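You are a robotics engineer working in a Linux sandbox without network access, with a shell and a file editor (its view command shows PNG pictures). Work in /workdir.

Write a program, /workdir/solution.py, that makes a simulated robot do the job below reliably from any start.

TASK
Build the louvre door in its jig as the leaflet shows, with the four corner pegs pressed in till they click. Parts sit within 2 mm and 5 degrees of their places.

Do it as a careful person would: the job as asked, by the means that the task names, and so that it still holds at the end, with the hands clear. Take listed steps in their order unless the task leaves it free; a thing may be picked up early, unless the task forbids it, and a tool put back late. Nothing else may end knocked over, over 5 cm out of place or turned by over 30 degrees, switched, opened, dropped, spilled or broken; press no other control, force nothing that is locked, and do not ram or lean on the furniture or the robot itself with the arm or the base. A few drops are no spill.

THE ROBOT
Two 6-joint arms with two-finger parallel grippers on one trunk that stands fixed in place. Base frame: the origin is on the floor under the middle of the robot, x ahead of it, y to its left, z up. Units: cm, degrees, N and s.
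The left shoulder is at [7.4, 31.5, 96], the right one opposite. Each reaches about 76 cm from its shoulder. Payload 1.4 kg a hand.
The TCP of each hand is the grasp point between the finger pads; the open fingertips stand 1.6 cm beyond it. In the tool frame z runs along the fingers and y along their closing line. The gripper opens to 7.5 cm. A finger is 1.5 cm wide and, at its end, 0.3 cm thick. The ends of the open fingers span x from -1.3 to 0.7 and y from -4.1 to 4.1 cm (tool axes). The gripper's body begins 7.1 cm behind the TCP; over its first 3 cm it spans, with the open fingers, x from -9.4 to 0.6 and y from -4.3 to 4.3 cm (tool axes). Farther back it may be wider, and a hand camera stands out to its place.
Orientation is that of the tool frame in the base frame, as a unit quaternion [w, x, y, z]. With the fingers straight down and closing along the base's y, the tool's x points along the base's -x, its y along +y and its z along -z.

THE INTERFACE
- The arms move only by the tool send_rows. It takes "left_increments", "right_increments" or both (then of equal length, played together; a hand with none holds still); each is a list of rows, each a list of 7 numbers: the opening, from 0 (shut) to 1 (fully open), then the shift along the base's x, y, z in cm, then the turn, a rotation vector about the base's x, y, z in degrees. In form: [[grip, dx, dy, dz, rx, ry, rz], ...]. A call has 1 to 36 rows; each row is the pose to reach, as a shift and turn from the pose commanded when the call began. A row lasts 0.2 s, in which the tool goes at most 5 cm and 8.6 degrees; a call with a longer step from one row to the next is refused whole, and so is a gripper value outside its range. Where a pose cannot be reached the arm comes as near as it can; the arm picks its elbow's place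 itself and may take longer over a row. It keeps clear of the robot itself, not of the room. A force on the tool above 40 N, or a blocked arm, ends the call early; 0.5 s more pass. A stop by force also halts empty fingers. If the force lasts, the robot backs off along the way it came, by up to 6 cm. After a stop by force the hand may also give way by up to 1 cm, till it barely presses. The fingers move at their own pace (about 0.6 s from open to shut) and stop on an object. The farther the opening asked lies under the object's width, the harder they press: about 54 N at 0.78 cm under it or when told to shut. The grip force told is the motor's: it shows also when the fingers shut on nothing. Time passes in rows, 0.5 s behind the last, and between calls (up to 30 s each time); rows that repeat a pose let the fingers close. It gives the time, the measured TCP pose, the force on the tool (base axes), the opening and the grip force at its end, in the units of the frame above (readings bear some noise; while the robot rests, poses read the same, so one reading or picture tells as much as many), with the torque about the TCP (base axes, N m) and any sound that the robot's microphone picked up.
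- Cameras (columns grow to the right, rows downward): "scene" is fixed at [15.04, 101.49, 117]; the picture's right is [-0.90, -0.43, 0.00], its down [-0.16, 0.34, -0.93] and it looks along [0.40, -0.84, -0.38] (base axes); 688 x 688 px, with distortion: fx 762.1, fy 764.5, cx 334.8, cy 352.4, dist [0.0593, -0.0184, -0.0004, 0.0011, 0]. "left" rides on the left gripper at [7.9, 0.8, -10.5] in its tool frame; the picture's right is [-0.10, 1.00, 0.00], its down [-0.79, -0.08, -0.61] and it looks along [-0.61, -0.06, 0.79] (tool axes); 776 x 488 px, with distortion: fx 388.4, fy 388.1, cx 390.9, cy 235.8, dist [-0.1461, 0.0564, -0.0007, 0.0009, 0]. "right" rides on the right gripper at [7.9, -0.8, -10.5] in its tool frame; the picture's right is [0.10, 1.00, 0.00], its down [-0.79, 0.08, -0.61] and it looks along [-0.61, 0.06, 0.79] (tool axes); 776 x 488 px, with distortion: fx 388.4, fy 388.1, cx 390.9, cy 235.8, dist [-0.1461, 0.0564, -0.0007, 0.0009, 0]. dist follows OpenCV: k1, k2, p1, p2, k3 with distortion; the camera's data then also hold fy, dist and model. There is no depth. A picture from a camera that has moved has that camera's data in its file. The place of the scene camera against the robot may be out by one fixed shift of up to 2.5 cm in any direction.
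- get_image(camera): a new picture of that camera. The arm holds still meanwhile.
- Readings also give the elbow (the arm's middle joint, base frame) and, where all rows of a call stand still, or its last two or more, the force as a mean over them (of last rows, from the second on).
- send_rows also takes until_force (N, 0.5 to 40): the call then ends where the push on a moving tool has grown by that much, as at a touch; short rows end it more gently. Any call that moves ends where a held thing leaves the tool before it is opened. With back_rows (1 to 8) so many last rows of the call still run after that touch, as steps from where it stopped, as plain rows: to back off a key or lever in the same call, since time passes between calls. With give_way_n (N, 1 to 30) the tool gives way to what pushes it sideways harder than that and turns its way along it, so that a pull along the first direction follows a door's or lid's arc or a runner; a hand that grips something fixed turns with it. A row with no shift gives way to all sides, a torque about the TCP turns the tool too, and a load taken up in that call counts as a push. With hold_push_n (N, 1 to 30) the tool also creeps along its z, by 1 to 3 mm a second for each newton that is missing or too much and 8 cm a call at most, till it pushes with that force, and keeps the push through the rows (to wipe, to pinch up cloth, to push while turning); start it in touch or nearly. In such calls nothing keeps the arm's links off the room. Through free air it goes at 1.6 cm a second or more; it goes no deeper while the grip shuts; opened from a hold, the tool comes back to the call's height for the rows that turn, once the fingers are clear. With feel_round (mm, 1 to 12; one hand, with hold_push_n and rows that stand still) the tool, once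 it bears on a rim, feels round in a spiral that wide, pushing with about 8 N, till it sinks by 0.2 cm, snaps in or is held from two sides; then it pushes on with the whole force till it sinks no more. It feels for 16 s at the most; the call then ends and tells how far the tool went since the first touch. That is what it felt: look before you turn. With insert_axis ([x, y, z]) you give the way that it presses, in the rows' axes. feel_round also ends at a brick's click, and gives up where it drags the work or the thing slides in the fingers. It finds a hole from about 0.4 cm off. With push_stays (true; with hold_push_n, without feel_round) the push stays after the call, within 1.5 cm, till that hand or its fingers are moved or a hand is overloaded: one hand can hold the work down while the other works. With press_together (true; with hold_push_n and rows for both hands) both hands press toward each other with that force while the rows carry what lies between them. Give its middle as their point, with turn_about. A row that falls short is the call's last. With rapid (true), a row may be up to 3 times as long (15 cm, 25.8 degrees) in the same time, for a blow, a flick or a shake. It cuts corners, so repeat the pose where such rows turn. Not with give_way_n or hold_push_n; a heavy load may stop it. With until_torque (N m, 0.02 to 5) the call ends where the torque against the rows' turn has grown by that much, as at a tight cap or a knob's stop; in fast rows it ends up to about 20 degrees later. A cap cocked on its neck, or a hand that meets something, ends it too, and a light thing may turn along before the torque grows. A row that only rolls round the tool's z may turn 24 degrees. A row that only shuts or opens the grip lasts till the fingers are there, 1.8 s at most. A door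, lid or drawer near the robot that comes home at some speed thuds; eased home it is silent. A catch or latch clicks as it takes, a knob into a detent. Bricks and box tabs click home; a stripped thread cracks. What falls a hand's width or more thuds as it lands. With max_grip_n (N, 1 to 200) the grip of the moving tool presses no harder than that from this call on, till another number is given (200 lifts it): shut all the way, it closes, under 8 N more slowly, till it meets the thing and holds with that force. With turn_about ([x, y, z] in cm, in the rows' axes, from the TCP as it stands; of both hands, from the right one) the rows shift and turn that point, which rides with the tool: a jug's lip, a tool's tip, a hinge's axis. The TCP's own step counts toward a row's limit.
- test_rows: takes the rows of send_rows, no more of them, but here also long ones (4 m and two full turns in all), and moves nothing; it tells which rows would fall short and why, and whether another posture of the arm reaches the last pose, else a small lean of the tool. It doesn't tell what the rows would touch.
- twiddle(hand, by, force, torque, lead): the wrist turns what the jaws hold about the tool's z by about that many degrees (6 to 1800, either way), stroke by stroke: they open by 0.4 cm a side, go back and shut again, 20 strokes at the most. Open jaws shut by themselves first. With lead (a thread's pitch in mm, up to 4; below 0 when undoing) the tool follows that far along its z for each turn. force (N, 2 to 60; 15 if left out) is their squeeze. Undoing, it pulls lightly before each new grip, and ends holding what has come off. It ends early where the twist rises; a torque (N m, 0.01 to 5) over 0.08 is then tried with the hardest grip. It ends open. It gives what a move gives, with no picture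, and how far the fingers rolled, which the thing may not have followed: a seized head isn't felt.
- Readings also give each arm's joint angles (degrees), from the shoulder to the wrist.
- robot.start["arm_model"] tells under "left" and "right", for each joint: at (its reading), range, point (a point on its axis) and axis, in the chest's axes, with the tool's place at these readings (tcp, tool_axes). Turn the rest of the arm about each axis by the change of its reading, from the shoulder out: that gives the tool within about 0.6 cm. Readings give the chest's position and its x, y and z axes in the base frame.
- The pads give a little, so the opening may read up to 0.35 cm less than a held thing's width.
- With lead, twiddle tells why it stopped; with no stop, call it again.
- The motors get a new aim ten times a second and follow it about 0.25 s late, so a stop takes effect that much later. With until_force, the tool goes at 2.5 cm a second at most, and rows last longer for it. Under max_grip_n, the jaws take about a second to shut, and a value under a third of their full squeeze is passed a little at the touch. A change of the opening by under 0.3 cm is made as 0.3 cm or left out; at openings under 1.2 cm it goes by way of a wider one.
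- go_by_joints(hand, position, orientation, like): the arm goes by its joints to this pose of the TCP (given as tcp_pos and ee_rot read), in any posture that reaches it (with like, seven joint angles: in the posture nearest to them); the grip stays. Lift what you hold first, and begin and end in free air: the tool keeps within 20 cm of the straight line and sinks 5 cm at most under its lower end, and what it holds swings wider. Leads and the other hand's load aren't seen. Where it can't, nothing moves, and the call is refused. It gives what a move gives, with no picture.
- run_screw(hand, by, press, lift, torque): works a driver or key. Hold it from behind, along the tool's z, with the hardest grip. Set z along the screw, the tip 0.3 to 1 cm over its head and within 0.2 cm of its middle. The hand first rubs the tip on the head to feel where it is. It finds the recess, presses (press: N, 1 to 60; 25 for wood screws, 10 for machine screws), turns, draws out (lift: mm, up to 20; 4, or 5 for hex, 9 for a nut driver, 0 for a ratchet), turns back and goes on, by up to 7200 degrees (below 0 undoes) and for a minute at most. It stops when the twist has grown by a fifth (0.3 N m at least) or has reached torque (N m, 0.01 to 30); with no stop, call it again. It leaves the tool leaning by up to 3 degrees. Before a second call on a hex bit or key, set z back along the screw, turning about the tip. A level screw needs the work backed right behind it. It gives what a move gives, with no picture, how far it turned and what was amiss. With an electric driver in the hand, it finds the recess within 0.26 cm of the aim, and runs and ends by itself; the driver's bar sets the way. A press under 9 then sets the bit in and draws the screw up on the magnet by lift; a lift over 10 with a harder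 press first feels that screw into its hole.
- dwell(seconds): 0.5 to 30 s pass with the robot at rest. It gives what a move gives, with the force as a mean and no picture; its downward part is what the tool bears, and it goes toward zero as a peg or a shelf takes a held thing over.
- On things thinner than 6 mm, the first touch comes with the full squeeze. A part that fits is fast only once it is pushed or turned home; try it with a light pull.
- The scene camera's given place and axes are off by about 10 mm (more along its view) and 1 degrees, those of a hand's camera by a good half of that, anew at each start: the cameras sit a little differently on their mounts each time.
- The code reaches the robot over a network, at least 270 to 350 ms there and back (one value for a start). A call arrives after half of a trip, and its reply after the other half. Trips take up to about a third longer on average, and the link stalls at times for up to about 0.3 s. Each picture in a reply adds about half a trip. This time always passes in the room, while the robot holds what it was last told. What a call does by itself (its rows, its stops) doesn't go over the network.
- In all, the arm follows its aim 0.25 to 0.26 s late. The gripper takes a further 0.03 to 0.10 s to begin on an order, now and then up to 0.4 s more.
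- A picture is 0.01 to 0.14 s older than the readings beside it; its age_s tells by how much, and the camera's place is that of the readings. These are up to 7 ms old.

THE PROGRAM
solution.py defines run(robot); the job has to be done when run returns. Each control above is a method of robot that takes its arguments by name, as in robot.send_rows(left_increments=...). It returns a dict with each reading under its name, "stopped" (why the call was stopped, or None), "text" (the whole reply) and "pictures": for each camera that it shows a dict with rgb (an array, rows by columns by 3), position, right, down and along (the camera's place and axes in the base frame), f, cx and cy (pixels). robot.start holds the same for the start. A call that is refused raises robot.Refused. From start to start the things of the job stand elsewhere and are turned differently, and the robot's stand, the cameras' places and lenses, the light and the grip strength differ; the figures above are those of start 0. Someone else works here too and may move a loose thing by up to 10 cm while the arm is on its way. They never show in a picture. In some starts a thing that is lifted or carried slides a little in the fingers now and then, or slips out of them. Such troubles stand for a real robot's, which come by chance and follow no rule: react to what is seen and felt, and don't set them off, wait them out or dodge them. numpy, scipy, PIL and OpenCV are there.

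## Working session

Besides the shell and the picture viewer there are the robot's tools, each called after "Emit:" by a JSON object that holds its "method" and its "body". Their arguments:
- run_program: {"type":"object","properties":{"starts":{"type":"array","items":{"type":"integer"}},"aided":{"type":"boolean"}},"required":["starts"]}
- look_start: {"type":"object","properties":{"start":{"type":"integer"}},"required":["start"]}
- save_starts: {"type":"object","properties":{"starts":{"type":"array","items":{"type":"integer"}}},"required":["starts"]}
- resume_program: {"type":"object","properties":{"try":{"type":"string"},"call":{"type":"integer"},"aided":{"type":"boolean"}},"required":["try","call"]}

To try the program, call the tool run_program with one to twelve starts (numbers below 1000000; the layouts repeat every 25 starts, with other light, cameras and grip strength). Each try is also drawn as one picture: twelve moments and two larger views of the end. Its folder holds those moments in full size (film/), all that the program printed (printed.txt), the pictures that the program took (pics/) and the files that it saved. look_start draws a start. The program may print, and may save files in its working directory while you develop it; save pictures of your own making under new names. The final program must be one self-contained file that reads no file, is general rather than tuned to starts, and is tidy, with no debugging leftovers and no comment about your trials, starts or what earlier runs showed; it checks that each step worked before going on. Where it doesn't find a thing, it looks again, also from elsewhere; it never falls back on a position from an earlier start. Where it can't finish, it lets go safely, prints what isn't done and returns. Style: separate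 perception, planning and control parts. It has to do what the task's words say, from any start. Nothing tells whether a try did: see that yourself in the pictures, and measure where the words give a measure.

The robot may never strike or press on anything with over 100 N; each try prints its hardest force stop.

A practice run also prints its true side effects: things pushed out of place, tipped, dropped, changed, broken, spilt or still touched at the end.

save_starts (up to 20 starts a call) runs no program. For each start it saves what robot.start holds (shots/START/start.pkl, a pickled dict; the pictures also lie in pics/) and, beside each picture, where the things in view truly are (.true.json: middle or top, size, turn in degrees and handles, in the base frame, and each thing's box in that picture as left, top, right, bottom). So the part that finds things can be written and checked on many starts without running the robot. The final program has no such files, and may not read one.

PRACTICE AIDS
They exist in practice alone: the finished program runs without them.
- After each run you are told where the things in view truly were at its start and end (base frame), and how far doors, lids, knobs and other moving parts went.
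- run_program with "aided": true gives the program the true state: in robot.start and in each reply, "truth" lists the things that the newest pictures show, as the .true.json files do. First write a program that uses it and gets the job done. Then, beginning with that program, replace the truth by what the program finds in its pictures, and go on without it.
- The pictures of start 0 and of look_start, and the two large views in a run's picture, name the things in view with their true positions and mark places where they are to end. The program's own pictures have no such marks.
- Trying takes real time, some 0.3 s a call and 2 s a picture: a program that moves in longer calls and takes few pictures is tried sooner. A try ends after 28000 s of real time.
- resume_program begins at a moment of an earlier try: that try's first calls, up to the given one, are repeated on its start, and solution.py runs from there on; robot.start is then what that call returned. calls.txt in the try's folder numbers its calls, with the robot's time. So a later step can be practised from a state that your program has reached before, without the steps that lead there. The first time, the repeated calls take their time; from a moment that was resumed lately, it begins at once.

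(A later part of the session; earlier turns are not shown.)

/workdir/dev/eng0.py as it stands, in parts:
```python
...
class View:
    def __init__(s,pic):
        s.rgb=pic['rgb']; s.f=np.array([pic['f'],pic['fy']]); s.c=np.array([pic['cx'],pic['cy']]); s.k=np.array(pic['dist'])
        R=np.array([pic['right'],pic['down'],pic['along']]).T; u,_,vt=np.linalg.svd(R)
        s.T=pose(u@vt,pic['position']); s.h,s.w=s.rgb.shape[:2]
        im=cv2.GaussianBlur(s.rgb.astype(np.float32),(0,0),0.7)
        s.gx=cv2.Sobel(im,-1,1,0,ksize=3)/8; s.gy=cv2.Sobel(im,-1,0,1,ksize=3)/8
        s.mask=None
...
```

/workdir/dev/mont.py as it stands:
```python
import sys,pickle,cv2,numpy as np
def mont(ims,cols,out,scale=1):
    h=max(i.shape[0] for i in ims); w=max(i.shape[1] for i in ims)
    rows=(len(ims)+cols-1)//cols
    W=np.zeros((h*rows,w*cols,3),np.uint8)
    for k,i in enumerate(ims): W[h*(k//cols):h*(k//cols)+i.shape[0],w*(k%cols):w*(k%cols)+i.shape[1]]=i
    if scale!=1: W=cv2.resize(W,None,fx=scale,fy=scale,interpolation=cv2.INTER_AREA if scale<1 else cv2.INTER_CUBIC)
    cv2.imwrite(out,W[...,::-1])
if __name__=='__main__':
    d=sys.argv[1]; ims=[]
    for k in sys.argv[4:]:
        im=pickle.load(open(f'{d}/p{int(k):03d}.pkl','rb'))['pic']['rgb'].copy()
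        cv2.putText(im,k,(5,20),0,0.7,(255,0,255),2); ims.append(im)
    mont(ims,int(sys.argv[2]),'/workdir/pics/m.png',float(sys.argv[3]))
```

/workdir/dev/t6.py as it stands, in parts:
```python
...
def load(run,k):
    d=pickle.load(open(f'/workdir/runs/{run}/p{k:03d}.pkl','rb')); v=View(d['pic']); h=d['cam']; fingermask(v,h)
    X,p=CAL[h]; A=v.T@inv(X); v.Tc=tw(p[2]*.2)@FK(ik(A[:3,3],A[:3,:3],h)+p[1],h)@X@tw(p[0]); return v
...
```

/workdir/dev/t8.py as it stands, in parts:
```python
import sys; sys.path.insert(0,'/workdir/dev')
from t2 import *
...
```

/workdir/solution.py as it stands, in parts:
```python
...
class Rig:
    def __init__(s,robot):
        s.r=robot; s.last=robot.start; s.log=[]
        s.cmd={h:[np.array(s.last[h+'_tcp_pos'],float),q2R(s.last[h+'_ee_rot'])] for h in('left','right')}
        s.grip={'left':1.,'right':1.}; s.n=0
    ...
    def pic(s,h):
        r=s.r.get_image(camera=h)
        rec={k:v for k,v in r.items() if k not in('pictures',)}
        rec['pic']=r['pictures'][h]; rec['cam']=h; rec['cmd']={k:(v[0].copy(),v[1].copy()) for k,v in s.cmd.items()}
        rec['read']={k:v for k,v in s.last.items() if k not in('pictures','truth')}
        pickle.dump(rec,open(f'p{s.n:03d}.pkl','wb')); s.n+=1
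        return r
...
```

View /workdir/pics/m.png

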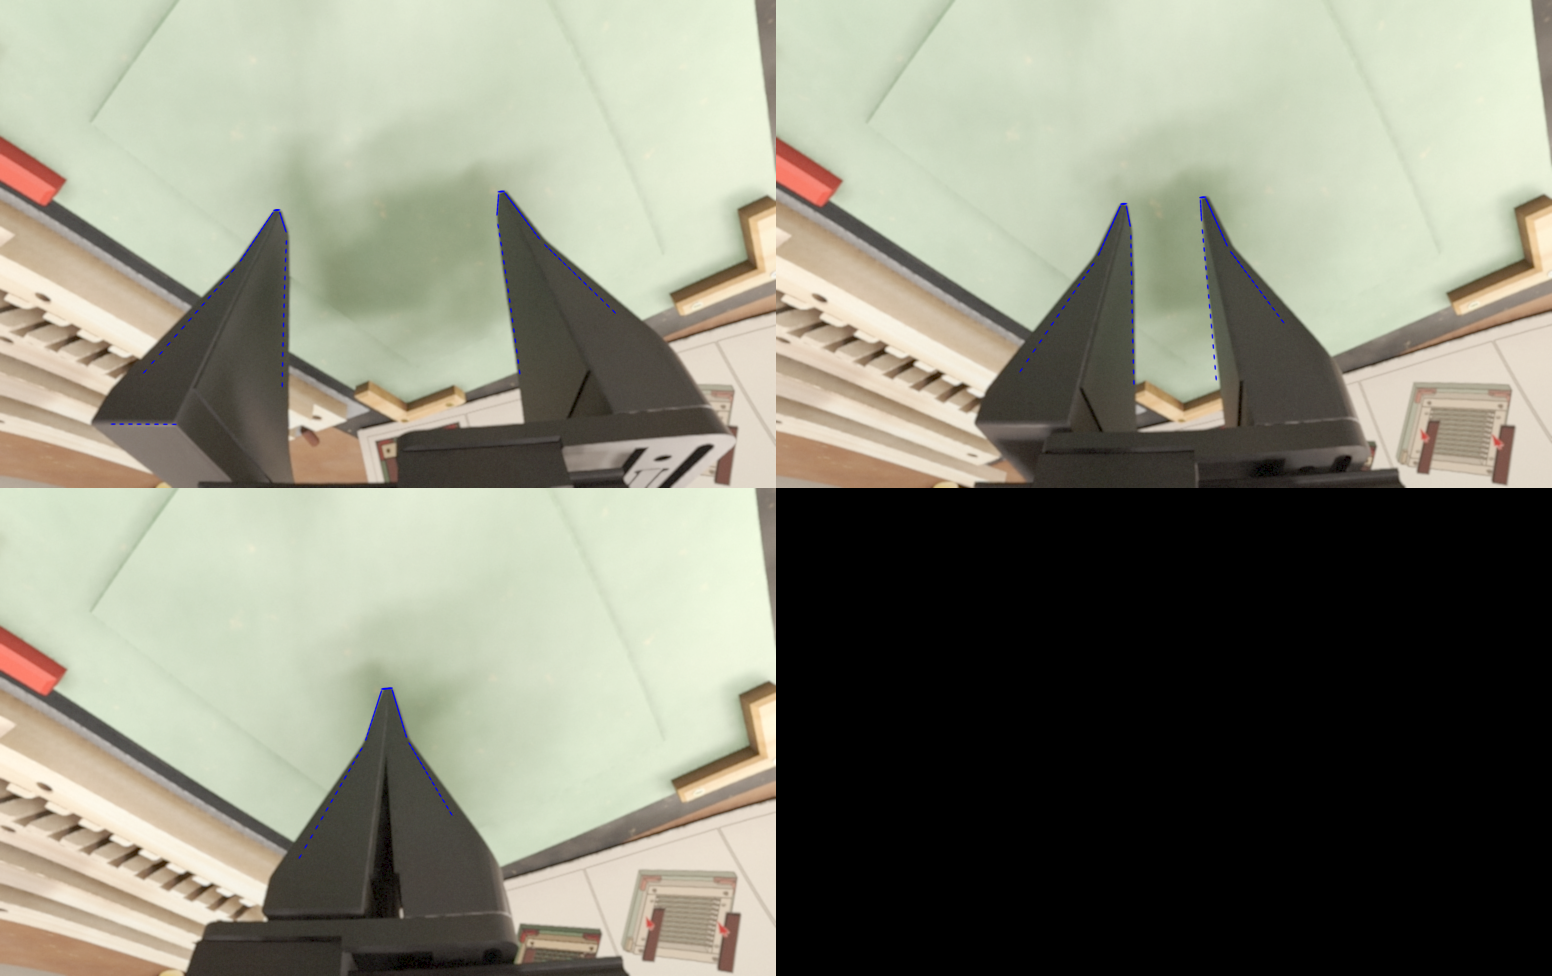

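```bash
mkdir -p /workdir/src && cd /workdir && cat > src/a_geometry.py <<'E'
"""Build the louvre door in its jig: stiles, rails, pegs, slats, cover strips.

Parts of this file: geometry, shapes, arm model, perception, planning, control, the job.
Lengths are in cm, angles in degrees.  A pose is a 4 x 4 matrix; a twist is a shift and a rotation vector.
"""
import itertools

import cv2
import numpy as np
from scipy.spatial.transform import Rotation

HANDS = ("left", "right")
RANDOM = np.random.default_rng(0)


class Trouble(Exception):
    """A step did not work out."""


# ======================================================================================
# Geometry
# ======================================================================================

def rot(x=0.0, y=0.0, z=0.0):
    """Rotation matrix of a rotation vector."""
    return cv2.Rodrigues(np.radians([x, y, z]))[0]


def rotvec(matrix):
    return np.degrees(Rotation.from_matrix(matrix).as_rotvec())


def pose(position=(0, 0, 0), matrix=None):
    out = np.eye(4)
    out[:3, 3] = position
    if matrix is not None:
        out[:3, :3] = matrix
    return out


def shift(x=0.0, y=0.0, z=0.0):
    return pose((x, y, z))


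def turn(x=0.0, y=0.0, z=0.0):
    return pose(matrix=rot(x, y, z))


def inverse(a):
    return pose(-a[:3, :3].T @ a[:3, 3], a[:3, :3].T)


def apply(a, points):
    return np.asarray(points, float) @ a[:3, :3].T + a[:3, 3]


def from_twist(twist):
    return pose(twist[:3], rot(*twist[3:]))


def to_twist(a):
    return np.r_[a[:3, 3], rotvec(a[:3, :3])]


def between(a, b, share):
    """The pose that lies this share of the way from a to b."""
    return a @ from_twist(to_twist(inverse(a) @ b) * share)


def heading(a):
    return np.degrees(np.arctan2(a[1, 0], a[0, 0]))


def tilt(a):
    return np.degrees(np.arccos(np.clip(a[2, 2], -1, 1)))


def level(a, z=None):
    """The same place and heading, lying flat."""
    return pose((a[0, 3], a[1, 3], a[2, 3] if z is None else z), rot(z=heading(a)))


def spread(*sigmas):
    """Covariance of a twist with these six standard deviations."""
    return np.diag(np.square(np.array(sigmas, float)))


def carry_spread(cov, frame):
    """Covariance of a twist about `frame`, as seen in the frame that `frame` is given in."""
    adjoint = np.zeros((6, 6))
    adjoint[:3, :3] = adjoint[3:, 3:] = frame[:3, :3]
    adjoint[:3, 3:] = np.radians(np.cross(frame[:3, 3], frame[:3, :3].T).T)
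    return adjoint @ cov @ adjoint.T


class Blocks:
    """A set of boxes, each with a pose of its middle and its half sizes."""

    def __init__(self, poses=(), halves=()):
        self.poses = np.array(poses, float).reshape(-1, 4, 4)
        self.halves = np.array(halves, float).reshape(-1, 3)

    @staticmethod
    def box(corner, opposite, frame=None):
        corner, opposite = np.array(corner, float), np.array(opposite, float)
        middle = pose((corner + opposite) / 2)
        return Blocks([middle if frame is None else frame @ middle], [np.abs(opposite - corner) / 2])

    def __add__(self, other):
        return Blocks(np.concatenate([self.poses, other.poses]), np.concatenate([self.halves, other.halves]))

    def moved(self, a):
        return Blocks(a @ self.poses, self.halves)

    def local(self, points):
        return (points[None] - self.poses[:, None, :3, 3]) @ self.poses[:, :3, :3]

    def near(self, point, radius):
        keep = self.distances(np.array([point]))[:, 0] < radius
        return Blocks(self.poses[keep], self.halves[keep])

    def distances(self, points):
        """Signed distance of each point from each box."""
        over = np.abs(self.local(points)) - self.halves[:, None]
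        return np.linalg.norm(np.maximum(over, 0), axis=2) + np.minimum(over.max(2), 0)

    def distance(self, points):
        return self.distances(points).min(0, initial=99.0)

    def hide(self, points, eye, slack=0.03):
        """Which points cannot be seen from the eye."""
        start = self.local(points)
        way = self.local(np.array([eye])) - start
        way[np.abs(way) < 1e-9] = 1e-9
        half = self.halves[:, None] - slack
        one, two = (-half - start) / way, (half - start) / way
        enter, leave = np.minimum(one, two).max(2), np.maximum(one, two).min(2)
        return ((enter < leave) & (leave > 0) & (enter < 1)).any(0)
E
cat > src/c_arm.py <<'E'


# ======================================================================================
# Arm model
# ======================================================================================

SIDE = {"left": 1, "right": -1}
JOINT_LOW = np.array([-148.0, -88, 2, -88, 2, -118])
JOINT_HIGH = np.array([173.0, 118, 175, 88, 178, 118])
SHOULDER_OFFSET, UPPER_ARM, FOREARM, ELBOW_BEND, WRIST_LINK = 2.0, 26.4, 25.225, 13.76, 7.4
WRIST_TO_TCP = np.array([4.4, 0, 16.6])


def arm_base(hand):
    return np.array([6.0, 30.0 * SIDE[hand], 96.0])


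def arm_points(hand, joints):
    """Shoulder, elbow, wrist pitch joint and wrist middle, and the tool's axes."""
    side = SIDE[hand]
    swing = rot(z=-side * joints[0])
    pitches = np.radians([joints[1], joints[1] + joints[2] - ELBOW_BEND, joints[1] + joints[2] + joints[3]])
    links = np.array([UPPER_ARM, FOREARM, WRIST_LINK])[:, None] * np.c_[np.sin(pitches), np.zeros(3), np.cos(pitches)]
    points = np.cumsum(np.vstack([[SHOULDER_OFFSET, 0, 0], links]), 0) @ swing.T + arm_base(hand)
    axes = swing @ rot(y=np.degrees(pitches[2])) @ rot(x=-side * (joints[4] - 90)) @ rot(z=-side * joints[5])
    return points, axes


def forward(hand, joints):
    points, axes = arm_points(hand, joints)
    return pose(points[3] + axes @ WRIST_TO_TCP, axes)


def backward(hand, tools):
    """Joint angles for one tool pose or an array of them; NaN where it is out of reach."""
    side, axes = SIDE[hand], tools[..., :3, :3]
    wrist = tools[..., :3, 3] - axes @ WRIST_TO_TCP - arm_base(hand)
    swing = np.arctan2(wrist[..., 1], wrist[..., 0])
    cos, sin = np.cos(swing)[..., None], np.sin(swing)[..., None]
    outward, across = cos * axes[..., 0, :] + sin * axes[..., 1, :], cos * axes[..., 1, :] - sin * axes[..., 0, :]
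    pitch = np.arctan2(outward[..., 2], axes[..., 2, 2]) % (2 * np.pi)
    out = np.hypot(wrist[..., 0], wrist[..., 1]) - SHOULDER_OFFSET - WRIST_LINK * np.sin(pitch)
    up = wrist[..., 2] - WRIST_LINK * np.cos(pitch)
    bend = (out ** 2 + up ** 2 - UPPER_ARM ** 2 - FOREARM ** 2) / (2 * UPPER_ARM * FOREARM)
    elbow = np.where(np.abs(bend) <= 1, np.arccos(np.clip(bend, -1, 1)), np.nan)
    lift = np.arctan2(out, up) - np.arctan2(FOREARM * np.sin(elbow), UPPER_ARM + FOREARM * bend)
    elbow = elbow + np.radians(ELBOW_BEND)
    return np.degrees(np.stack([-side * swing, lift, elbow, pitch - lift - elbow,
                                np.pi / 2 + side * np.arcsin(np.clip(across[..., 2], -1, 1)),
                                -side * np.arctan2(across[..., 0], across[..., 1])], -1))


def joint_room(joints):
    """Degrees left to the nearest joint limit or to a straight elbow; negative if there is none."""
    room = np.minimum(joints - JOINT_LOW, JOINT_HIGH - joints).min(-1)
    return np.nan_to_num(np.minimum(room, (joints[..., 2] - ELBOW_BEND - 10) / 2), nan=-99.0)


class Calibration:
    """Maps joint readings to true tool poses: joint offsets, sag and the arm's foot, learnt from sightings of the jig."""

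    ARM_SIGMAS = [1.5, 1.5, 1.5, 2.5, 2.5, 3.5] + [0.7, 0.7, 1.5, 1.0] + [0.3, 0.3, 0.3, 0.6, 0.6, 0.3]
    SIZE = len(ARM_SIGMAS)

    def __init__(self):
        self.state = np.zeros(2 * self.SIZE + 3)
        self.cov = np.diag(np.square(self.ARM_SIGMAS * 2 + [1.0] * 3))
        self.forget_jig(np.eye(4))

    def forget_jig(self, guess):
        self.state[-3:] = guess[0, 3], guess[1, 3], heading(guess)
        self.cov[-3:], self.cov[:, -3:] = 0, 0
        self.cov[-3:, -3:] = np.diag([25.0, 25.0, 100.0])

    def jig(self, state=None):
        x, y, yaw = (self.state if state is None else state)[-3:]
        return pose((x, y, JIG_FLOOR), rot(z=yaw))

    def tool(self, hand, joints, state=None):
        own = (self.state if state is None else state)[self.SIZE * HANDS.index(hand):][:self.SIZE]
        points, axes = arm_points(hand, joints)
        weight = points[3] + 5 * axes[:, 2]
        hinge = np.cross([0, 0, 1], points[0] - arm_base(hand)) / SHOULDER_OFFSET
        hinges = np.array([hinge, hinge, hinge, -SIDE[hand] * np.cross(hinge, points[3] - points[2]) / WRIST_LINK])
        levers = np.einsum("ij,ij->i", np.cross(weight - points, [0, 0, -1]), hinges)
        sag = np.r_[0, own[6:10] * (levers - [35, 25, 0, 0]) / [20, 20, 12, 12], 0]
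        foot = pose(arm_base(hand))
        return foot @ from_twist(own[10:]) @ inverse(foot) @ forward(hand, joints + own[:6] + sag)

    def joints(self, hand, tool, near):
        """The readings at which the tool truly has this pose, or NaN."""
        joints = near
        for _ in range(4):
            joints = backward(hand, tool @ inverse(self.tool(hand, joints)) @ forward(hand, joints))
            if np.isnan(joints).any():
                break
        return joints

    def slopes(self, function):
        here = inverse(function(self.state))
        return np.stack([to_twist(here @ function(self.state + step)) / 0.01
                         for step in np.eye(len(self.state)) * 0.01], 1)

    def tool_spread(self, hand, joints):
        """How far the tool may be from where it is thought to be, relative to the jig."""
        slopes = self.slopes(lambda state: inverse(self.jig(state)) @ self.tool(hand, joints, state))
        return slopes @ self.cov @ slopes.T

    def learn(self, hand, joints, tool_in_jig, cov):
        """Take in one measured pose of the tool relative to the jig."""
        def predicted(state):
            return inverse(self.jig(state)) @ self.tool(hand, joints, state)

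        before = self.state.copy()
        for _ in range(2):
            slopes = self.slopes(predicted)
            miss = to_twist(inverse(predicted(self.state)) @ tool_in_jig) + slopes @ (self.state - before)
            gain = self.cov @ slopes.T @ np.linalg.inv(slopes @ self.cov @ slopes.T + cov)
            self.state = before + gain @ miss
        self.cov = self.cov - gain @ slopes @ self.cov
        self.cov = (self.cov + self.cov.T) / 2
E
cat > src/d_perception.py <<'E'


# ======================================================================================
# Perception: pictures and the fitting of shapes to their edges
# ======================================================================================

ANGLE_BINS = 12


def picture_pose(picture):
    left, _, right = np.linalg.svd(np.array([picture["right"], picture["down"], picture["along"]]).T)
    return pose(picture["position"], left @ right)


def sample(image, pixels):
    """Bilinear values of an image at pixels given as rows x columns x 2."""
    pixels = pixels.astype(np.float32)
    return cv2.remap(image, pixels[..., 0], pixels[..., 1], cv2.INTER_LINEAR, borderMode=cv2.BORDER_REPLICATE)


def edge_distances(slope_x, slope_y, strength):
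    """For each edge direction, every pixel's distance from the nearest such edge."""
    channel = (slope_x ** 2 + slope_y ** 2).argmax(2)[..., None]
    dx, dy = (np.take_along_axis(slope, channel, 2)[..., 0] for slope in (slope_x, slope_y))
    edges = cv2.Canny((dx * 16).astype(np.int16), (dy * 16).astype(np.int16), 8 * strength, 16 * strength,
                      L2gradient=True) > 0
    angle = np.arctan2(dy, dx) % np.pi * (ANGLE_BINS / np.pi)
    half = ANGLE_BINS / 2
    return np.stack([cv2.distanceTransform((~edges | (np.abs((angle - k + half) % ANGLE_BINS - half) > 1))
                                           .astype(np.uint8), cv2.DIST_L2, 3) for k in range(ANGLE_BINS)])


def angle_bin(along):
    return np.round(np.arctan2(along[..., 0], -along[..., 1]) % np.pi * (ANGLE_BINS / np.pi)).astype(int) % ANGLE_BINS


class View:
    """One picture of a hand camera, with the camera's pose and the part that the gripper leaves free."""

    def __init__(self, picture, tool, mount, opening=None):
        self.rgb = picture["rgb"]
        self.height, self.width = self.rgb.shape[:2]
        self.focal = np.array([picture["f"], picture["fy"]])
        self.centre = np.array([picture["cx"], picture["cy"]])
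        self.dist = np.array(picture["dist"], float)
        self.tool, self.mount = tool, mount
        self.smooth = cv2.GaussianBlur(self.rgb.astype(np.float32), (0, 0), 0.7)
        self.slope_x = cv2.Sobel(self.smooth, -1, 1, 0, ksize=3) / 8
        self.slope_y = cv2.Sobel(self.smooth, -1, 0, 1, ksize=3) / 8
        self.free = self.clear_of_gripper(opening)
        self._distances = None

    @property
    def camera(self):
        return self.tool @ self.mount

    @property
    def distances(self):
        if self._distances is None:
            self._distances = edge_distances(self.slope_x, self.slope_y, 5.0)
        return self._distances

    def clear_of_gripper(self, opening):
        covered = np.zeros((self.height, self.width), np.uint8)
        for piece in gripper_pieces(opening) if opening is not None else ():
            pixels = self.project(apply(inverse(self.mount), piece))
            cv2.fillConvexPoly(covered, cv2.convexHull(pixels.round().astype(np.int32)), 1)
        covered[[0, -1]] = covered[:, [0, -1]] = 1
        return cv2.dilate(covered, np.ones((7, 7))) == 0

    def project(self, points):
        """Pixels of points given in the camera's frame."""
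        depth = np.maximum(points[..., 2], 0.5)
        x, y = points[..., 0] / depth, points[..., 1] / depth
        k1, k2, p1, p2, k3 = self.dist
        r = np.minimum(x * x + y * y, 2.5)
        gain = 1 + r * (k1 + r * (k2 + r * k3))
        return np.stack([x * gain + 2 * p1 * x * y + p2 * (r + 2 * x * x),
                         y * gain + p1 * (r + 2 * y * y) + 2 * p2 * x * y], -1) * self.focal + self.centre

    def pixels(self, points):
        """Pixels of points given in the base frame."""
        return self.project(apply(inverse(self.camera), points))

    def indices(self, pixels):
        return (pixels[..., 1].round().clip(0, self.height - 1).astype(int),
                pixels[..., 0].round().clip(0, self.width - 1).astype(int))

    def shows(self, points):
        return self.free[self.indices(self.pixels(points))] & (apply(inverse(self.camera), points)[..., 2] > 3)

    def colours(self, points):
        return self.smooth[self.indices(self.pixels(points))]


class Sighting:
    """A shape's pose as fitted in one picture."""

    def __init__(self, place, information, cov, seen, hits):
        self.pose, self.information, self.cov = place, information, cov
        self.seen, self.hits = seen, hits
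        self.count = int(hits.sum())
        self.share = self.count / max(len(seen), 1)

    @property
    def merit(self):
        return self.count - 0.6 * (len(self.seen) - self.count)


def visible_edges(view, shape, place, others):
    """The shape's edge samples that nothing hides, with their pixels and their directions in the picture."""
    to_camera = inverse(view.camera) @ place
    eye = inverse(to_camera)[:3, 3]
    points, tangents = shape.edges(eye)
    inside = apply(to_camera, points)
    pixels = view.project(inside)
    along = view.project(apply(to_camera, points + 0.02 * tangents)) - pixels
    length = np.linalg.norm(along, axis=1)
    seen = np.flatnonzero((inside[:, 2] > 3) & (length * inside[:, 2] > 0.005 * view.focal[0]))
    blocks = shape.blocks if others is None else shape.blocks + others.moved(inverse(place))
    seen = seen[~blocks.hide(points[seen], eye)]
    return seen, points[seen], pixels[seen], along[seen] / length[seen, None]


def search_pose(view, shape, place, cov, others=None, rounds=10, tries=300):
    """Annealed random search for the pose at which the shape's edges lie on edges of the picture."""
    _, points, pixels, along = visible_edges(view, shape, place, others)
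    keep = np.flatnonzero((np.abs(pixels - view.centre) < view.centre + 40).all(1))
    keep = RANDOM.permutation(keep)[:220]
    if len(keep) < 8:
        return place
    points, bins = points[keep], angle_bin(along[keep])
    to_camera, stiffness = inverse(view.camera) @ place, np.linalg.inv(cov)
    mean, scatter, blur = np.zeros(6), cov, None
    for step in range(rounds):
        twists = RANDOM.multivariate_normal(mean, scatter, tries * (4 if step == 0 else 1))
        twists[0] = mean
        turns = Rotation.from_rotvec(np.radians(twists[:, 3:])).as_matrix()
        pixels = view.project(apply(to_camera, points @ turns.transpose(0, 2, 1) + twists[:, None, :3]))
        blur = np.clip(np.median(pixels.std(0)) / 3, 1.5, 8) if blur is None else max(1.2, 0.8 * blur)
        rows, columns = view.indices(pixels)
        match = 1 / (1 + (view.distances[bins, rows, columns] / blur) ** 2) - 0.45
        score = (match * view.free[rows, columns]).sum(1) - 0.5 * ((twists @ stiffness) * twists).sum(1)
        best = twists[np.argsort(-score)[:tries // 10]]
        mean, scatter = best[:8].mean(0), 1.1 * np.cov(best.T) + 1e-4 * cov
    return place @ from_twist(best[0])


def edge_peaks(view, pixels, along, reach):
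    """Offsets and strengths of the picture's edges across each sample."""
    normals = np.c_[-along[:, 1], along[:, 0]]
    steps = np.arange(-reach - 1, reach + 2.0)
    lines = pixels[:, None] + steps[None, :, None] * normals[:, None]
    dx, dy = (sum(sample(slope, lines + aside * along[:, None]) for aside in (-1.5, 0, 1.5)) / 3
              for slope in (view.slope_x, view.slope_y))
    across = np.linalg.norm(dx * normals[:, :1, None] + dy * normals[:, 1:, None], axis=2)
    askew = np.linalg.norm(dx * along[:, :1, None] + dy * along[:, 1:, None], axis=2)[:, 1:-1]
    before, here, after = across[:, :-2], across[:, 1:-1], across[:, 2:]
    peak = (here > before) & (here >= after) & (here > 3) & (askew < 0.45 * here)
    offsets = steps[1:-1] + np.where(peak, 0.5 * (before - after) / np.minimum(before - 2 * here + after, -1e-6), 0)
    return normals, offsets, np.where(peak, here, 0)


def refine_pose(view, shape, place, guess, cov, others=None, reaches=(4, 3)):
    """Robust least squares on the edges near the shape's outline, held to the guess by its covariance."""
    stiffness, to_view = np.linalg.inv(cov), inverse(view.camera)
    nudges = [from_twist(step) for step in np.eye(6) * 0.01]
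    for reach in reaches:
        seen, points, pixels, along = visible_edges(view, shape, place, others)
        free = view.free[view.indices(pixels)]
        seen, points, pixels, along = seen[free], points[free], pixels[free], along[free]
        if len(seen) < 6:
            return Sighting(place, np.zeros((6, 6)), cov, seen, np.zeros(len(seen), bool))
        normals, offsets, strengths = edge_peaks(view, pixels, along, reach)
        rows = np.arange(len(seen))

        def across(at):
            return ((view.project(apply(to_view @ at, points)) - pixels) * normals).sum(1)

        slopes = np.stack([across(place @ nudge) for nudge in nudges], 1) / 0.01
        for width in np.maximum(reach * np.array([0.6, 0.45, 0.35, 0.28, 0.25]), 0.7):
            now = across(place)
            appeal = np.sqrt(strengths) * np.exp(-0.5 * ((offsets - now[:, None]) / (1.5 * width)) ** 2)
            chosen = appeal.argmax(1)
            found, miss = appeal[rows, chosen] > 1e-3, offsets[rows, chosen] - now
            weights = found / (1 + (miss / width) ** 2) ** 2
            information = slopes.T @ (slopes * weights[:, None])
            pull = slopes.T @ (weights * miss) - stiffness @ to_twist(inverse(guess) @ place)
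            place = place @ from_twist(np.linalg.solve(information + stiffness, pull))
    return Sighting(place, information, np.linalg.inv(information + stiffness), seen, found & (np.abs(miss) < 1.3))


def locate(view, shape, guess, cov, others=None, searches=2):
    """The best fit of a shape near a guess; cov is the guess's covariance in the shape's own frame."""
    starts = [guess] + [search_pose(view, shape, guess, cov, others) for _ in range(searches)]
    fits = [refine_pose(view, shape, start, guess, cov, others) for start in starts]

    def worth(fit):
        away = to_twist(inverse(guess) @ fit.pose)
        return fit.merit - 0.5 * away @ np.linalg.solve(cov, away)

    return max(fits, key=worth)
E
cat > src/b_shapes.py <<'E'


# ======================================================================================
# Shapes: each has its origin in the middle of its underside and its length along x
# ======================================================================================

BENCH, TRAY_TOP, JIG_FLOOR = 74.0, 74.9, 76.8
BOTH = (1, -1)


class Shape:
    """Edge samples and solid blocks of a rigid thing."""

    def __init__(self):
        self.points, self.tangents, self.blocks = np.zeros((0, 3)), np.zeros((0, 3)), Blocks()

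    def add_edges(self, points, tangents):
        self.points = np.vstack([self.points, points])
        self.tangents = np.vstack([self.tangents, np.broadcast_to(tangents, np.shape(points))])

    def line(self, start, end, count):
        start, way = np.array(start, float), np.subtract(end, start)
        self.add_edges(start + np.outer(np.arange(1, count + 1) / (count + 1), way), way / np.linalg.norm(way))

    def circle(self, middle, radius, count=12):
        angles = np.arange(count) * 2 * np.pi / count
        self.add_edges(middle + radius * np.c_[np.cos(angles), np.sin(angles), 0 * angles],
                       np.c_[-np.sin(angles), np.cos(angles), 0 * angles])

    def box(self, corner, opposite):
        self.blocks += Blocks.box(corner, opposite)

    def include(self, other, place):
        self.add_edges(apply(place, other.points), other.tangents @ place[:3, :3].T)
        self.blocks += other.blocks.moved(place)

    def edges(self, eye):
        return self.points, self.tangents


FINGER_TIP, FINGER_FRONT = 1.6, 0.6
# Sections of a finger: place along the tool's z, rear edge along x, thickness.
FINGER_SECTIONS = [(1.6, -0.5, 0.17), (-1.15, -2.4, 0.62), (-4.4, -5.6, 2.25), (-6.1, -9.4, 2.4), (-7.1, -9.4, 2.4)]


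def gripper_pieces(opening):
    """Points whose convex hulls cover the fingers and the gripper's body, in the tool frame."""
    pieces = []
    for side in BOTH:
        rings = [np.array([(x, side * (opening / 2 + y), z) for x in (FINGER_FRONT, rear) for y in (0, thick)])
                 for z, rear, thick in FINGER_SECTIONS]
        pieces += [np.vstack([a, (a + b) / 2, b]) for a, b in zip(rings, rings[1:])]
    pieces.append(np.array(list(itertools.product((0.7, -9.4), np.linspace(-3.7, 3.7, 5), (-6.1, -7.1)))))
    pieces.append(np.array(list(itertools.product((0.3, -9.4), np.linspace(-4.5, 4.5, 5), (-7.1, -10.1)))))
    return pieces


def finger_shape(hand, opening, P):
    """The outlines of the fingers as the hand's camera sees them."""
    shape = Shape()
    for side in BOTH:
        def at(x, y, z):
            return x, side * SIDE[hand] * (opening / 2 + y), z

        knee = at(FINGER_FRONT, P['kt'], P['kz'])
        shape.line(at(FINGER_FRONT, 0, FINGER_TIP), at(FINGER_FRONT, P['t0'], FINGER_TIP), 3)
        shape.line(at(FINGER_FRONT, P['t0'], FINGER_TIP), knee, 12)
        shape.line(knee, at(FINGER_FRONT, P['et'] if side < 0 else P['eu'], -5.2 if side < 0 else -4.0), 14)
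        if opening > 2:
            shape.line(at(FINGER_FRONT, 0, FINGER_TIP), at(P['rx'], 0, FINGER_TIP), 5)
            shape.line(at(P['rx'], 0, FINGER_TIP), at(P['fx'], P['fe'], -2.5), 16)
        if side < 0 and opening > 4:
            shape.line(at(FINGER_FRONT, 0.5, P['bz']), at(FINGER_FRONT, 2.2, P['bz']), 8)
    return shape
E
cat > dev/build.sh <<'E'
#!/bin/bash
# usage: build.sh [extra files appended]
cd /workdir; cat src/[a-z]_*.py > dev/lib.py; cat dev/lib.py "$@" > solution.py
E
chmod +x dev/build.sh; dev/build.sh
cat > dev/tools.py <<'E'
import sys,pickle,glob,json,time
sys.path.insert(0,'/workdir/dev')
from lib import *
import lib
from mont import mont
np.set_printoptions(precision=2,suppress=True,linewidth=200)
def q2R(q): return Rotation.from_quat([q[1],q[2],q[3],q[0]]).as_matrix()
def start(s): return pickle.load(open(f'/workdir/shots/{s}/start.pkl','rb'))
def given_mount(st,h): return inverse(pose(st[h+'_tcp_pos'],q2R(st[h+'_ee_rot'])))@picture_pose(st['pictures'][h])
def draw(v,shape,T,fit=None,z=1,im=None,others=None,gamma=1,col=(0,0,255)):
    if im is None:
        im=v.rgb if gamma==1 else (255*(v.rgb/255.)**gamma).astype(np.uint8)
        im=cv2.resize(im,None,fx=z,fy=z,interpolation=cv2.INTER_CUBIC)
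    seen,pts,px,al=visible_edges(v,shape,T,others)
    hit=dict(zip(fit.seen,fit.hits)) if fit is not None else None
    for i,p,t,fr in zip(seen,(px+.5)*z-.5,al*max(2,z),v.free[v.indices(px)]):
        if not fr: continue
        c=col if hit is None or hit.get(i,False) else (255,0,255)
        cv2.line(im,tuple(((p-t)*16).astype(int)),tuple(((p+t)*16).astype(int)),c,1,cv2.LINE_AA,4)
    return im
def fit_params(items,P,keys,reach=3,iters=6,verbose=True):
    """items: dicts with view, build(P), pose, guess, cov, others."""
    for it in range(iters):
        H=np.eye(len(keys))*2.;b=np.zeros(len(keys))
        for d in items:
            v=d['view'];S=d['build'](P)
            f=refine_pose(v,S,d['pose'],d['guess'],d['cov'],d.get('others'),(reach,)); d['pose']=T=f.pose; d['fit']=f
            seen,pts,px,al=visible_edges(v,S,T,d.get('others')); k=v.free[v.indices(px)]; seen,pts,px,al=seen[k],pts[k],px[k],al[k]
            if len(seen)<6: continue
            n,off,st=edge_peaks(v,px,al,reach); ap=np.sqrt(st)*np.exp(-.5*(off/(reach*.5))**2); j=ap.argmax(1); r=np.arange(len(j)); e=off[r,j]
            w=(ap[r,j]>1e-3)/(1+(e/(reach/3))**2)**2
            eye=(inverse(T)@v.camera)[:3,3]
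            Jp=np.stack([((v.pixels(apply(T@from_twist(s),pts))-px)*n).sum(1) for s in np.eye(6)*.01],1)/.01
            Jm=np.stack([((v.pixels(apply(T,d['build']({**P,k:P[k]+.01}).edges(eye)[0][seen]))-px)*n).sum(1) for k in keys],1)/.01
            K0=np.linalg.inv(d['cov']); A=Jp.T@(Jp*w[:,None])+K0; B=Jp.T@(Jm*w[:,None]); K=np.linalg.solve(A,B)
            H+=Jm.T@(Jm*w[:,None])-B.T@K; b+=Jm.T@(w*e)-K.T@(Jp.T@(w*e)-K0@to_twist(inverse(d['guess'])@T))
        for k,x in zip(keys,np.linalg.solve(H,b)): P[k]+=float(x)
    if verbose: print({k:round(P[k],3) for k in keys},'share',np.mean([d['fit'].share for d in items]).round(2))
E
cat > dev/t9.py <<'E'
from tools import *
P=dict(t0=.16,rx=-.45,kz=-1.15,kt=.6,et=2.25,eu=1.9,fx=-3.2,fe=0.05,bz=-6.05)
items=[]
cov=spread(.5,.5,.5,.5,.5,.5)
for s in range(27):
    st=start(s)
    for h in HANDS:
        X=given_mount(st,h); v=View(st['pictures'][h],np.eye(4),X); c=carry_spread(spread(.45,.45,.8,.5,.5,.5),X)
        g=st[h+'_gripper_width']
        f=locate(v,finger_shape(h,g,P),np.eye(4),c,searches=4); v._distances=None
        items.append(dict(view=v,build=lambda P,h=h,g=g:finger_shape(h,g,P),pose=f.pose,guess=np.eye(4),cov=c,X=X,s=s,h=h))
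fit_params(items,P,list(P),5); fit_params(items,P,list(P),3)
E=[]
for d in items:
    v=d['view']; f=locate(v,d['build'](P),np.eye(4),d['cov'],searches=4); v._distances=None; d['fit']=f
    M=inverse(f.pose)@d['X']; E.append(np.r_[to_twist(inverse(d['X'])@M),M[:3,3],f.share])
E=np.array(E); print(E[:,-1]); good=E[:,-1]>.7
print('cam frame err mean',E[good,:6].mean(0),'sd',E[good,:6].std(0),'max',np.abs(E[good,:6]).max(0)); print('true mount',E[good,6:9].mean(0),E[good,6:9].std(0), 'given',np.mean([d['X'][:3,3] for d in items],0),np.std([d['X'][:3,3] for d in items],0))
w=np.argsort(E[:,-1])[:4]
mont([draw(items[k]['view'],items[k]['build'](P),items[k]['fit'].pose,items[k]['fit'],gamma=.7) for k in w],2,'/workdir/pics/m.png')
E
cd dev; time python3 t9.py
```

```text
{'t0': 0.276, 'rx': -0.697, 'kz': -1.085, 'kt': 0.75, 'et': 2.475, 'eu': 1.966, 'fx': -4.212, 'fe': 0.149, 'bz': -6.092} share 0.92
{'t0': 0.276, 'rx': -0.717, 'kz': -1.083, 'kt': 0.75, 'et': 2.476, 'eu': 1.968, 'fx': -4.212, 'fe': 0.152, 'bz': -6.091} share 0.93
[0.9  0.95 0.92 0.94 0.94 0.98 0.93 0.94 0.93 0.94 0.96 0.92 0.94 0.95 0.81 0.95 0.93 0.94 0.92 0.98 0.92 0.94 0.94 0.95 0.89 0.95 0.86 0.97 0.92 0.97 0.9  0.85 0.96 0.94 0.94 0.96 0.91 0.93 0.85
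 0.96 0.93 0.97 0.89 0.99 0.92 0.94 0.94 0.94 0.94 0.94 0.87 0.91 0.87 0.97]
cam frame err mean [-0.01 -0.03 -0.08  0.03  0.04 -0.03] sd [0.27 0.27 0.78 0.26 0.24 0.35] max [0.67 0.79 2.12 0.58 0.57 0.85]
true mount [  8.01   0.01 -10.47] [0.55 0.76 0.6 ] given [  7.93   0.01 -10.42] [0.05 0.77 0.06]
real	0m21.421s
user	0m20.363s
sys	0m1.279s
```

```bash
cd /workdir; ls; ls src dev runs; wc -l src/*.py; cat src/a_geometry.py src/b_shapes.py
```

```text
dev
pics
runs
shots
solution.py
src
start0
summ.py
dev:
base0.py
build.sh
eng0.py
err.pkl
j.pkl
kin0.py
lib.py
mont.py
s.pkl
t1.py
t2.py
t3.py
t4.py
t5.py
t6.py
t7.py
t8.py
t9.py
tools.py

runs:
002_start1
004_start20
005_start20
006_start9

src:
a_geometry.py
b_shapes.py
c_arm.py
d_perception.py
  138 src/a_geometry.py
   74 src/b_shapes.py
  121 src/c_arm.py
  202 src/d_perception.py
  535 total
"""Build the louvre door in its jig: stiles, rails, pegs, slats, cover strips.

Parts of this file: geometry, shapes, arm model, perception, planning, control, the job.
Lengths are in cm, angles in degrees.  A pose is a 4 x 4 matrix; a twist is a shift and a rotation vector.
"""
import itertools

import cv2
import numpy as np
from scipy.spatial.transform import Rotation

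HANDS = ("left", "right")
RANDOM = np.random.default_rng(0)


class Trouble(Exception):
    """A step did not work out."""


# ======================================================================================
# Geometry
# ======================================================================================

def rot(x=0.0, y=0.0, z=0.0):
    """Rotation matrix of a rotation vector."""
    return cv2.Rodrigues(np.radians([x, y, z]))[0]


def rotvec(matrix):
    return np.degrees(Rotation.from_matrix(matrix).as_rotvec())


def pose(position=(0, 0, 0), matrix=None):
    out = np.eye(4)
    out[:3, 3] = position
    if matrix is not None:
        out[:3, :3] = matrix
    return out


def shift(x=0.0, y=0.0, z=0.0):
    return pose((x, y, z))


def turn(x=0.0, y=0.0, z=0.0):
    return pose(matrix=rot(x, y, z))


def inverse(a):
    return pose(-a[:3, :3].T @ a[:3, 3], a[:3, :3].T)


def apply(a, points):
    return np.asarray(points, float) @ a[:3, :3].T + a[:3, 3]


def from_twist(twist):
    return pose(twist[:3], rot(*twist[3:]))


def to_twist(a):
    return np.r_[a[:3, 3], rotvec(a[:3, :3])]


def between(a, b, share):
    """The pose that lies this share of the way from a to b."""
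    return a @ from_twist(to_twist(inverse(a) @ b) * share)


def heading(a):
    return np.degrees(np.arctan2(a[1, 0], a[0, 0]))


def tilt(a):
    return np.degrees(np.arccos(np.clip(a[2, 2], -1, 1)))


def level(a, z=None):
    """The same place and heading, lying flat."""
    return pose((a[0, 3], a[1, 3], a[2, 3] if z is None else z), rot(z=heading(a)))


def spread(*sigmas):
    """Covariance of a twist with these six standard deviations."""
    return np.diag(np.square(np.array(sigmas, float)))


def carry_spread(cov, frame):
    """Covariance of a twist about `frame`, as seen in the frame that `frame` is given in."""
    adjoint = np.zeros((6, 6))
    adjoint[:3, :3] = adjoint[3:, 3:] = frame[:3, :3]
    adjoint[:3, 3:] = np.radians(np.cross(frame[:3, 3], frame[:3, :3].T).T)
    return adjoint @ cov @ adjoint.T


class Blocks:
    """A set of boxes, each with a pose of its middle and its half sizes."""

    def __init__(self, poses=(), halves=()):
        self.poses = np.array(poses, float).reshape(-1, 4, 4)
        self.halves = np.array(halves, float).reshape(-1, 3)

    @staticmethod
    def box(corner, opposite, frame=None):
        corner, opposite = np.array(corner, float), np.array(opposite, float)
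        middle = pose((corner + opposite) / 2)
        return Blocks([middle if frame is None else frame @ middle], [np.abs(opposite - corner) / 2])

    def __add__(self, other):
        return Blocks(np.concatenate([self.poses, other.poses]), np.concatenate([self.halves, other.halves]))

    def moved(self, a):
        return Blocks(a @ self.poses, self.halves)

    def local(self, points):
        return (points[None] - self.poses[:, None, :3, 3]) @ self.poses[:, :3, :3]

    def near(self, point, radius):
        keep = self.distances(np.array([point]))[:, 0] < radius
        return Blocks(self.poses[keep], self.halves[keep])

    def distances(self, points):
        """Signed distance of each point from each box."""
        over = np.abs(self.local(points)) - self.halves[:, None]
        return np.linalg.norm(np.maximum(over, 0), axis=2) + np.minimum(over.max(2), 0)

    def distance(self, points):
        return self.distances(points).min(0, initial=99.0)

    def hide(self, points, eye, slack=0.03):
        """Which points cannot be seen from the eye."""
        start = self.local(points)
        way = self.local(np.array([eye])) - start
        way[np.abs(way) < 1e-9] = 1e-9
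        half = self.halves[:, None] - slack
        one, two = (-half - start) / way, (half - start) / way
        enter, leave = np.minimum(one, two).max(2), np.maximum(one, two).min(2)
        return ((enter < leave) & (leave > 0) & (enter < 1)).any(0)


# ======================================================================================
# Shapes: each has its origin in the middle of its underside and its length along x
# ======================================================================================

BENCH, TRAY_TOP, JIG_FLOOR = 74.0, 74.9, 76.8
BOTH = (1, -1)


class Shape:
    """Edge samples and solid blocks of a rigid thing."""

    def __init__(self):
        self.points, self.tangents, self.blocks = np.zeros((0, 3)), np.zeros((0, 3)), Blocks()

    def add_edges(self, points, tangents):
        self.points = np.vstack([self.points, points])
        self.tangents = np.vstack([self.tangents, np.broadcast_to(tangents, np.shape(points))])

    def line(self, start, end, count):
        start, way = np.array(start, float), np.subtract(end, start)
        self.add_edges(start + np.outer(np.arange(1, count + 1) / (count + 1), way), way / np.linalg.norm(way))

    def circle(self, middle, radius, count=12):
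        angles = np.arange(count) * 2 * np.pi / count
        self.add_edges(middle + radius * np.c_[np.cos(angles), np.sin(angles), 0 * angles],
                       np.c_[-np.sin(angles), np.cos(angles), 0 * angles])

    def box(self, corner, opposite):
        self.blocks += Blocks.box(corner, opposite)

    def include(self, other, place):
        self.add_edges(apply(place, other.points), other.tangents @ place[:3, :3].T)
        self.blocks += other.blocks.moved(place)

    def edges(self, eye):
        return self.points, self.tangents


FINGER_TIP, FINGER_FRONT = 1.6, 0.6
# Sections of a finger: place along the tool's z, rear edge along x, thickness.
FINGER_SECTIONS = [(1.6, -0.5, 0.17), (-1.15, -2.4, 0.62), (-4.4, -5.6, 2.25), (-6.1, -9.4, 2.4), (-7.1, -9.4, 2.4)]


def gripper_pieces(opening):
    """Points whose convex hulls cover the fingers and the gripper's body, in the tool frame."""
    pieces = []
    for side in BOTH:
        rings = [np.array([(x, side * (opening / 2 + y), z) for x in (FINGER_FRONT, rear) for y in (0, thick)])
                 for z, rear, thick in FINGER_SECTIONS]
        pieces += [np.vstack([a, (a + b) / 2, b]) for a, b in zip(rings, rings[1:])]
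    pieces.append(np.array(list(itertools.product((0.7, -9.4), np.linspace(-3.7, 3.7, 5), (-6.1, -7.1)))))
    pieces.append(np.array(list(itertools.product((0.3, -9.4), np.linspace(-4.5, 4.5, 5), (-7.1, -10.1)))))
    return pieces


def finger_shape(hand, opening, P):
    """The outlines of the fingers as the hand's camera sees them."""
    shape = Shape()
    for side in BOTH:
        def at(x, y, z):
            return x, side * SIDE[hand] * (opening / 2 + y), z

        knee = at(FINGER_FRONT, P['kt'], P['kz'])
        shape.line(at(FINGER_FRONT, 0, FINGER_TIP), at(FINGER_FRONT, P['t0'], FINGER_TIP), 3)
        shape.line(at(FINGER_FRONT, P['t0'], FINGER_TIP), knee, 12)
        shape.line(knee, at(FINGER_FRONT, P['et'] if side < 0 else P['eu'], -5.2 if side < 0 else -4.0), 14)
        if opening > 2:
            shape.line(at(FINGER_FRONT, 0, FINGER_TIP), at(P['rx'], 0, FINGER_TIP), 5)
            shape.line(at(P['rx'], 0, FINGER_TIP), at(P['fx'], P['fe'], -2.5), 16)
        if side < 0 and opening > 4:
            shape.line(at(FINGER_FRONT, 0.5, P['bz']), at(FINGER_FRONT, 2.2, P['bz']), 8)
    return shape
```

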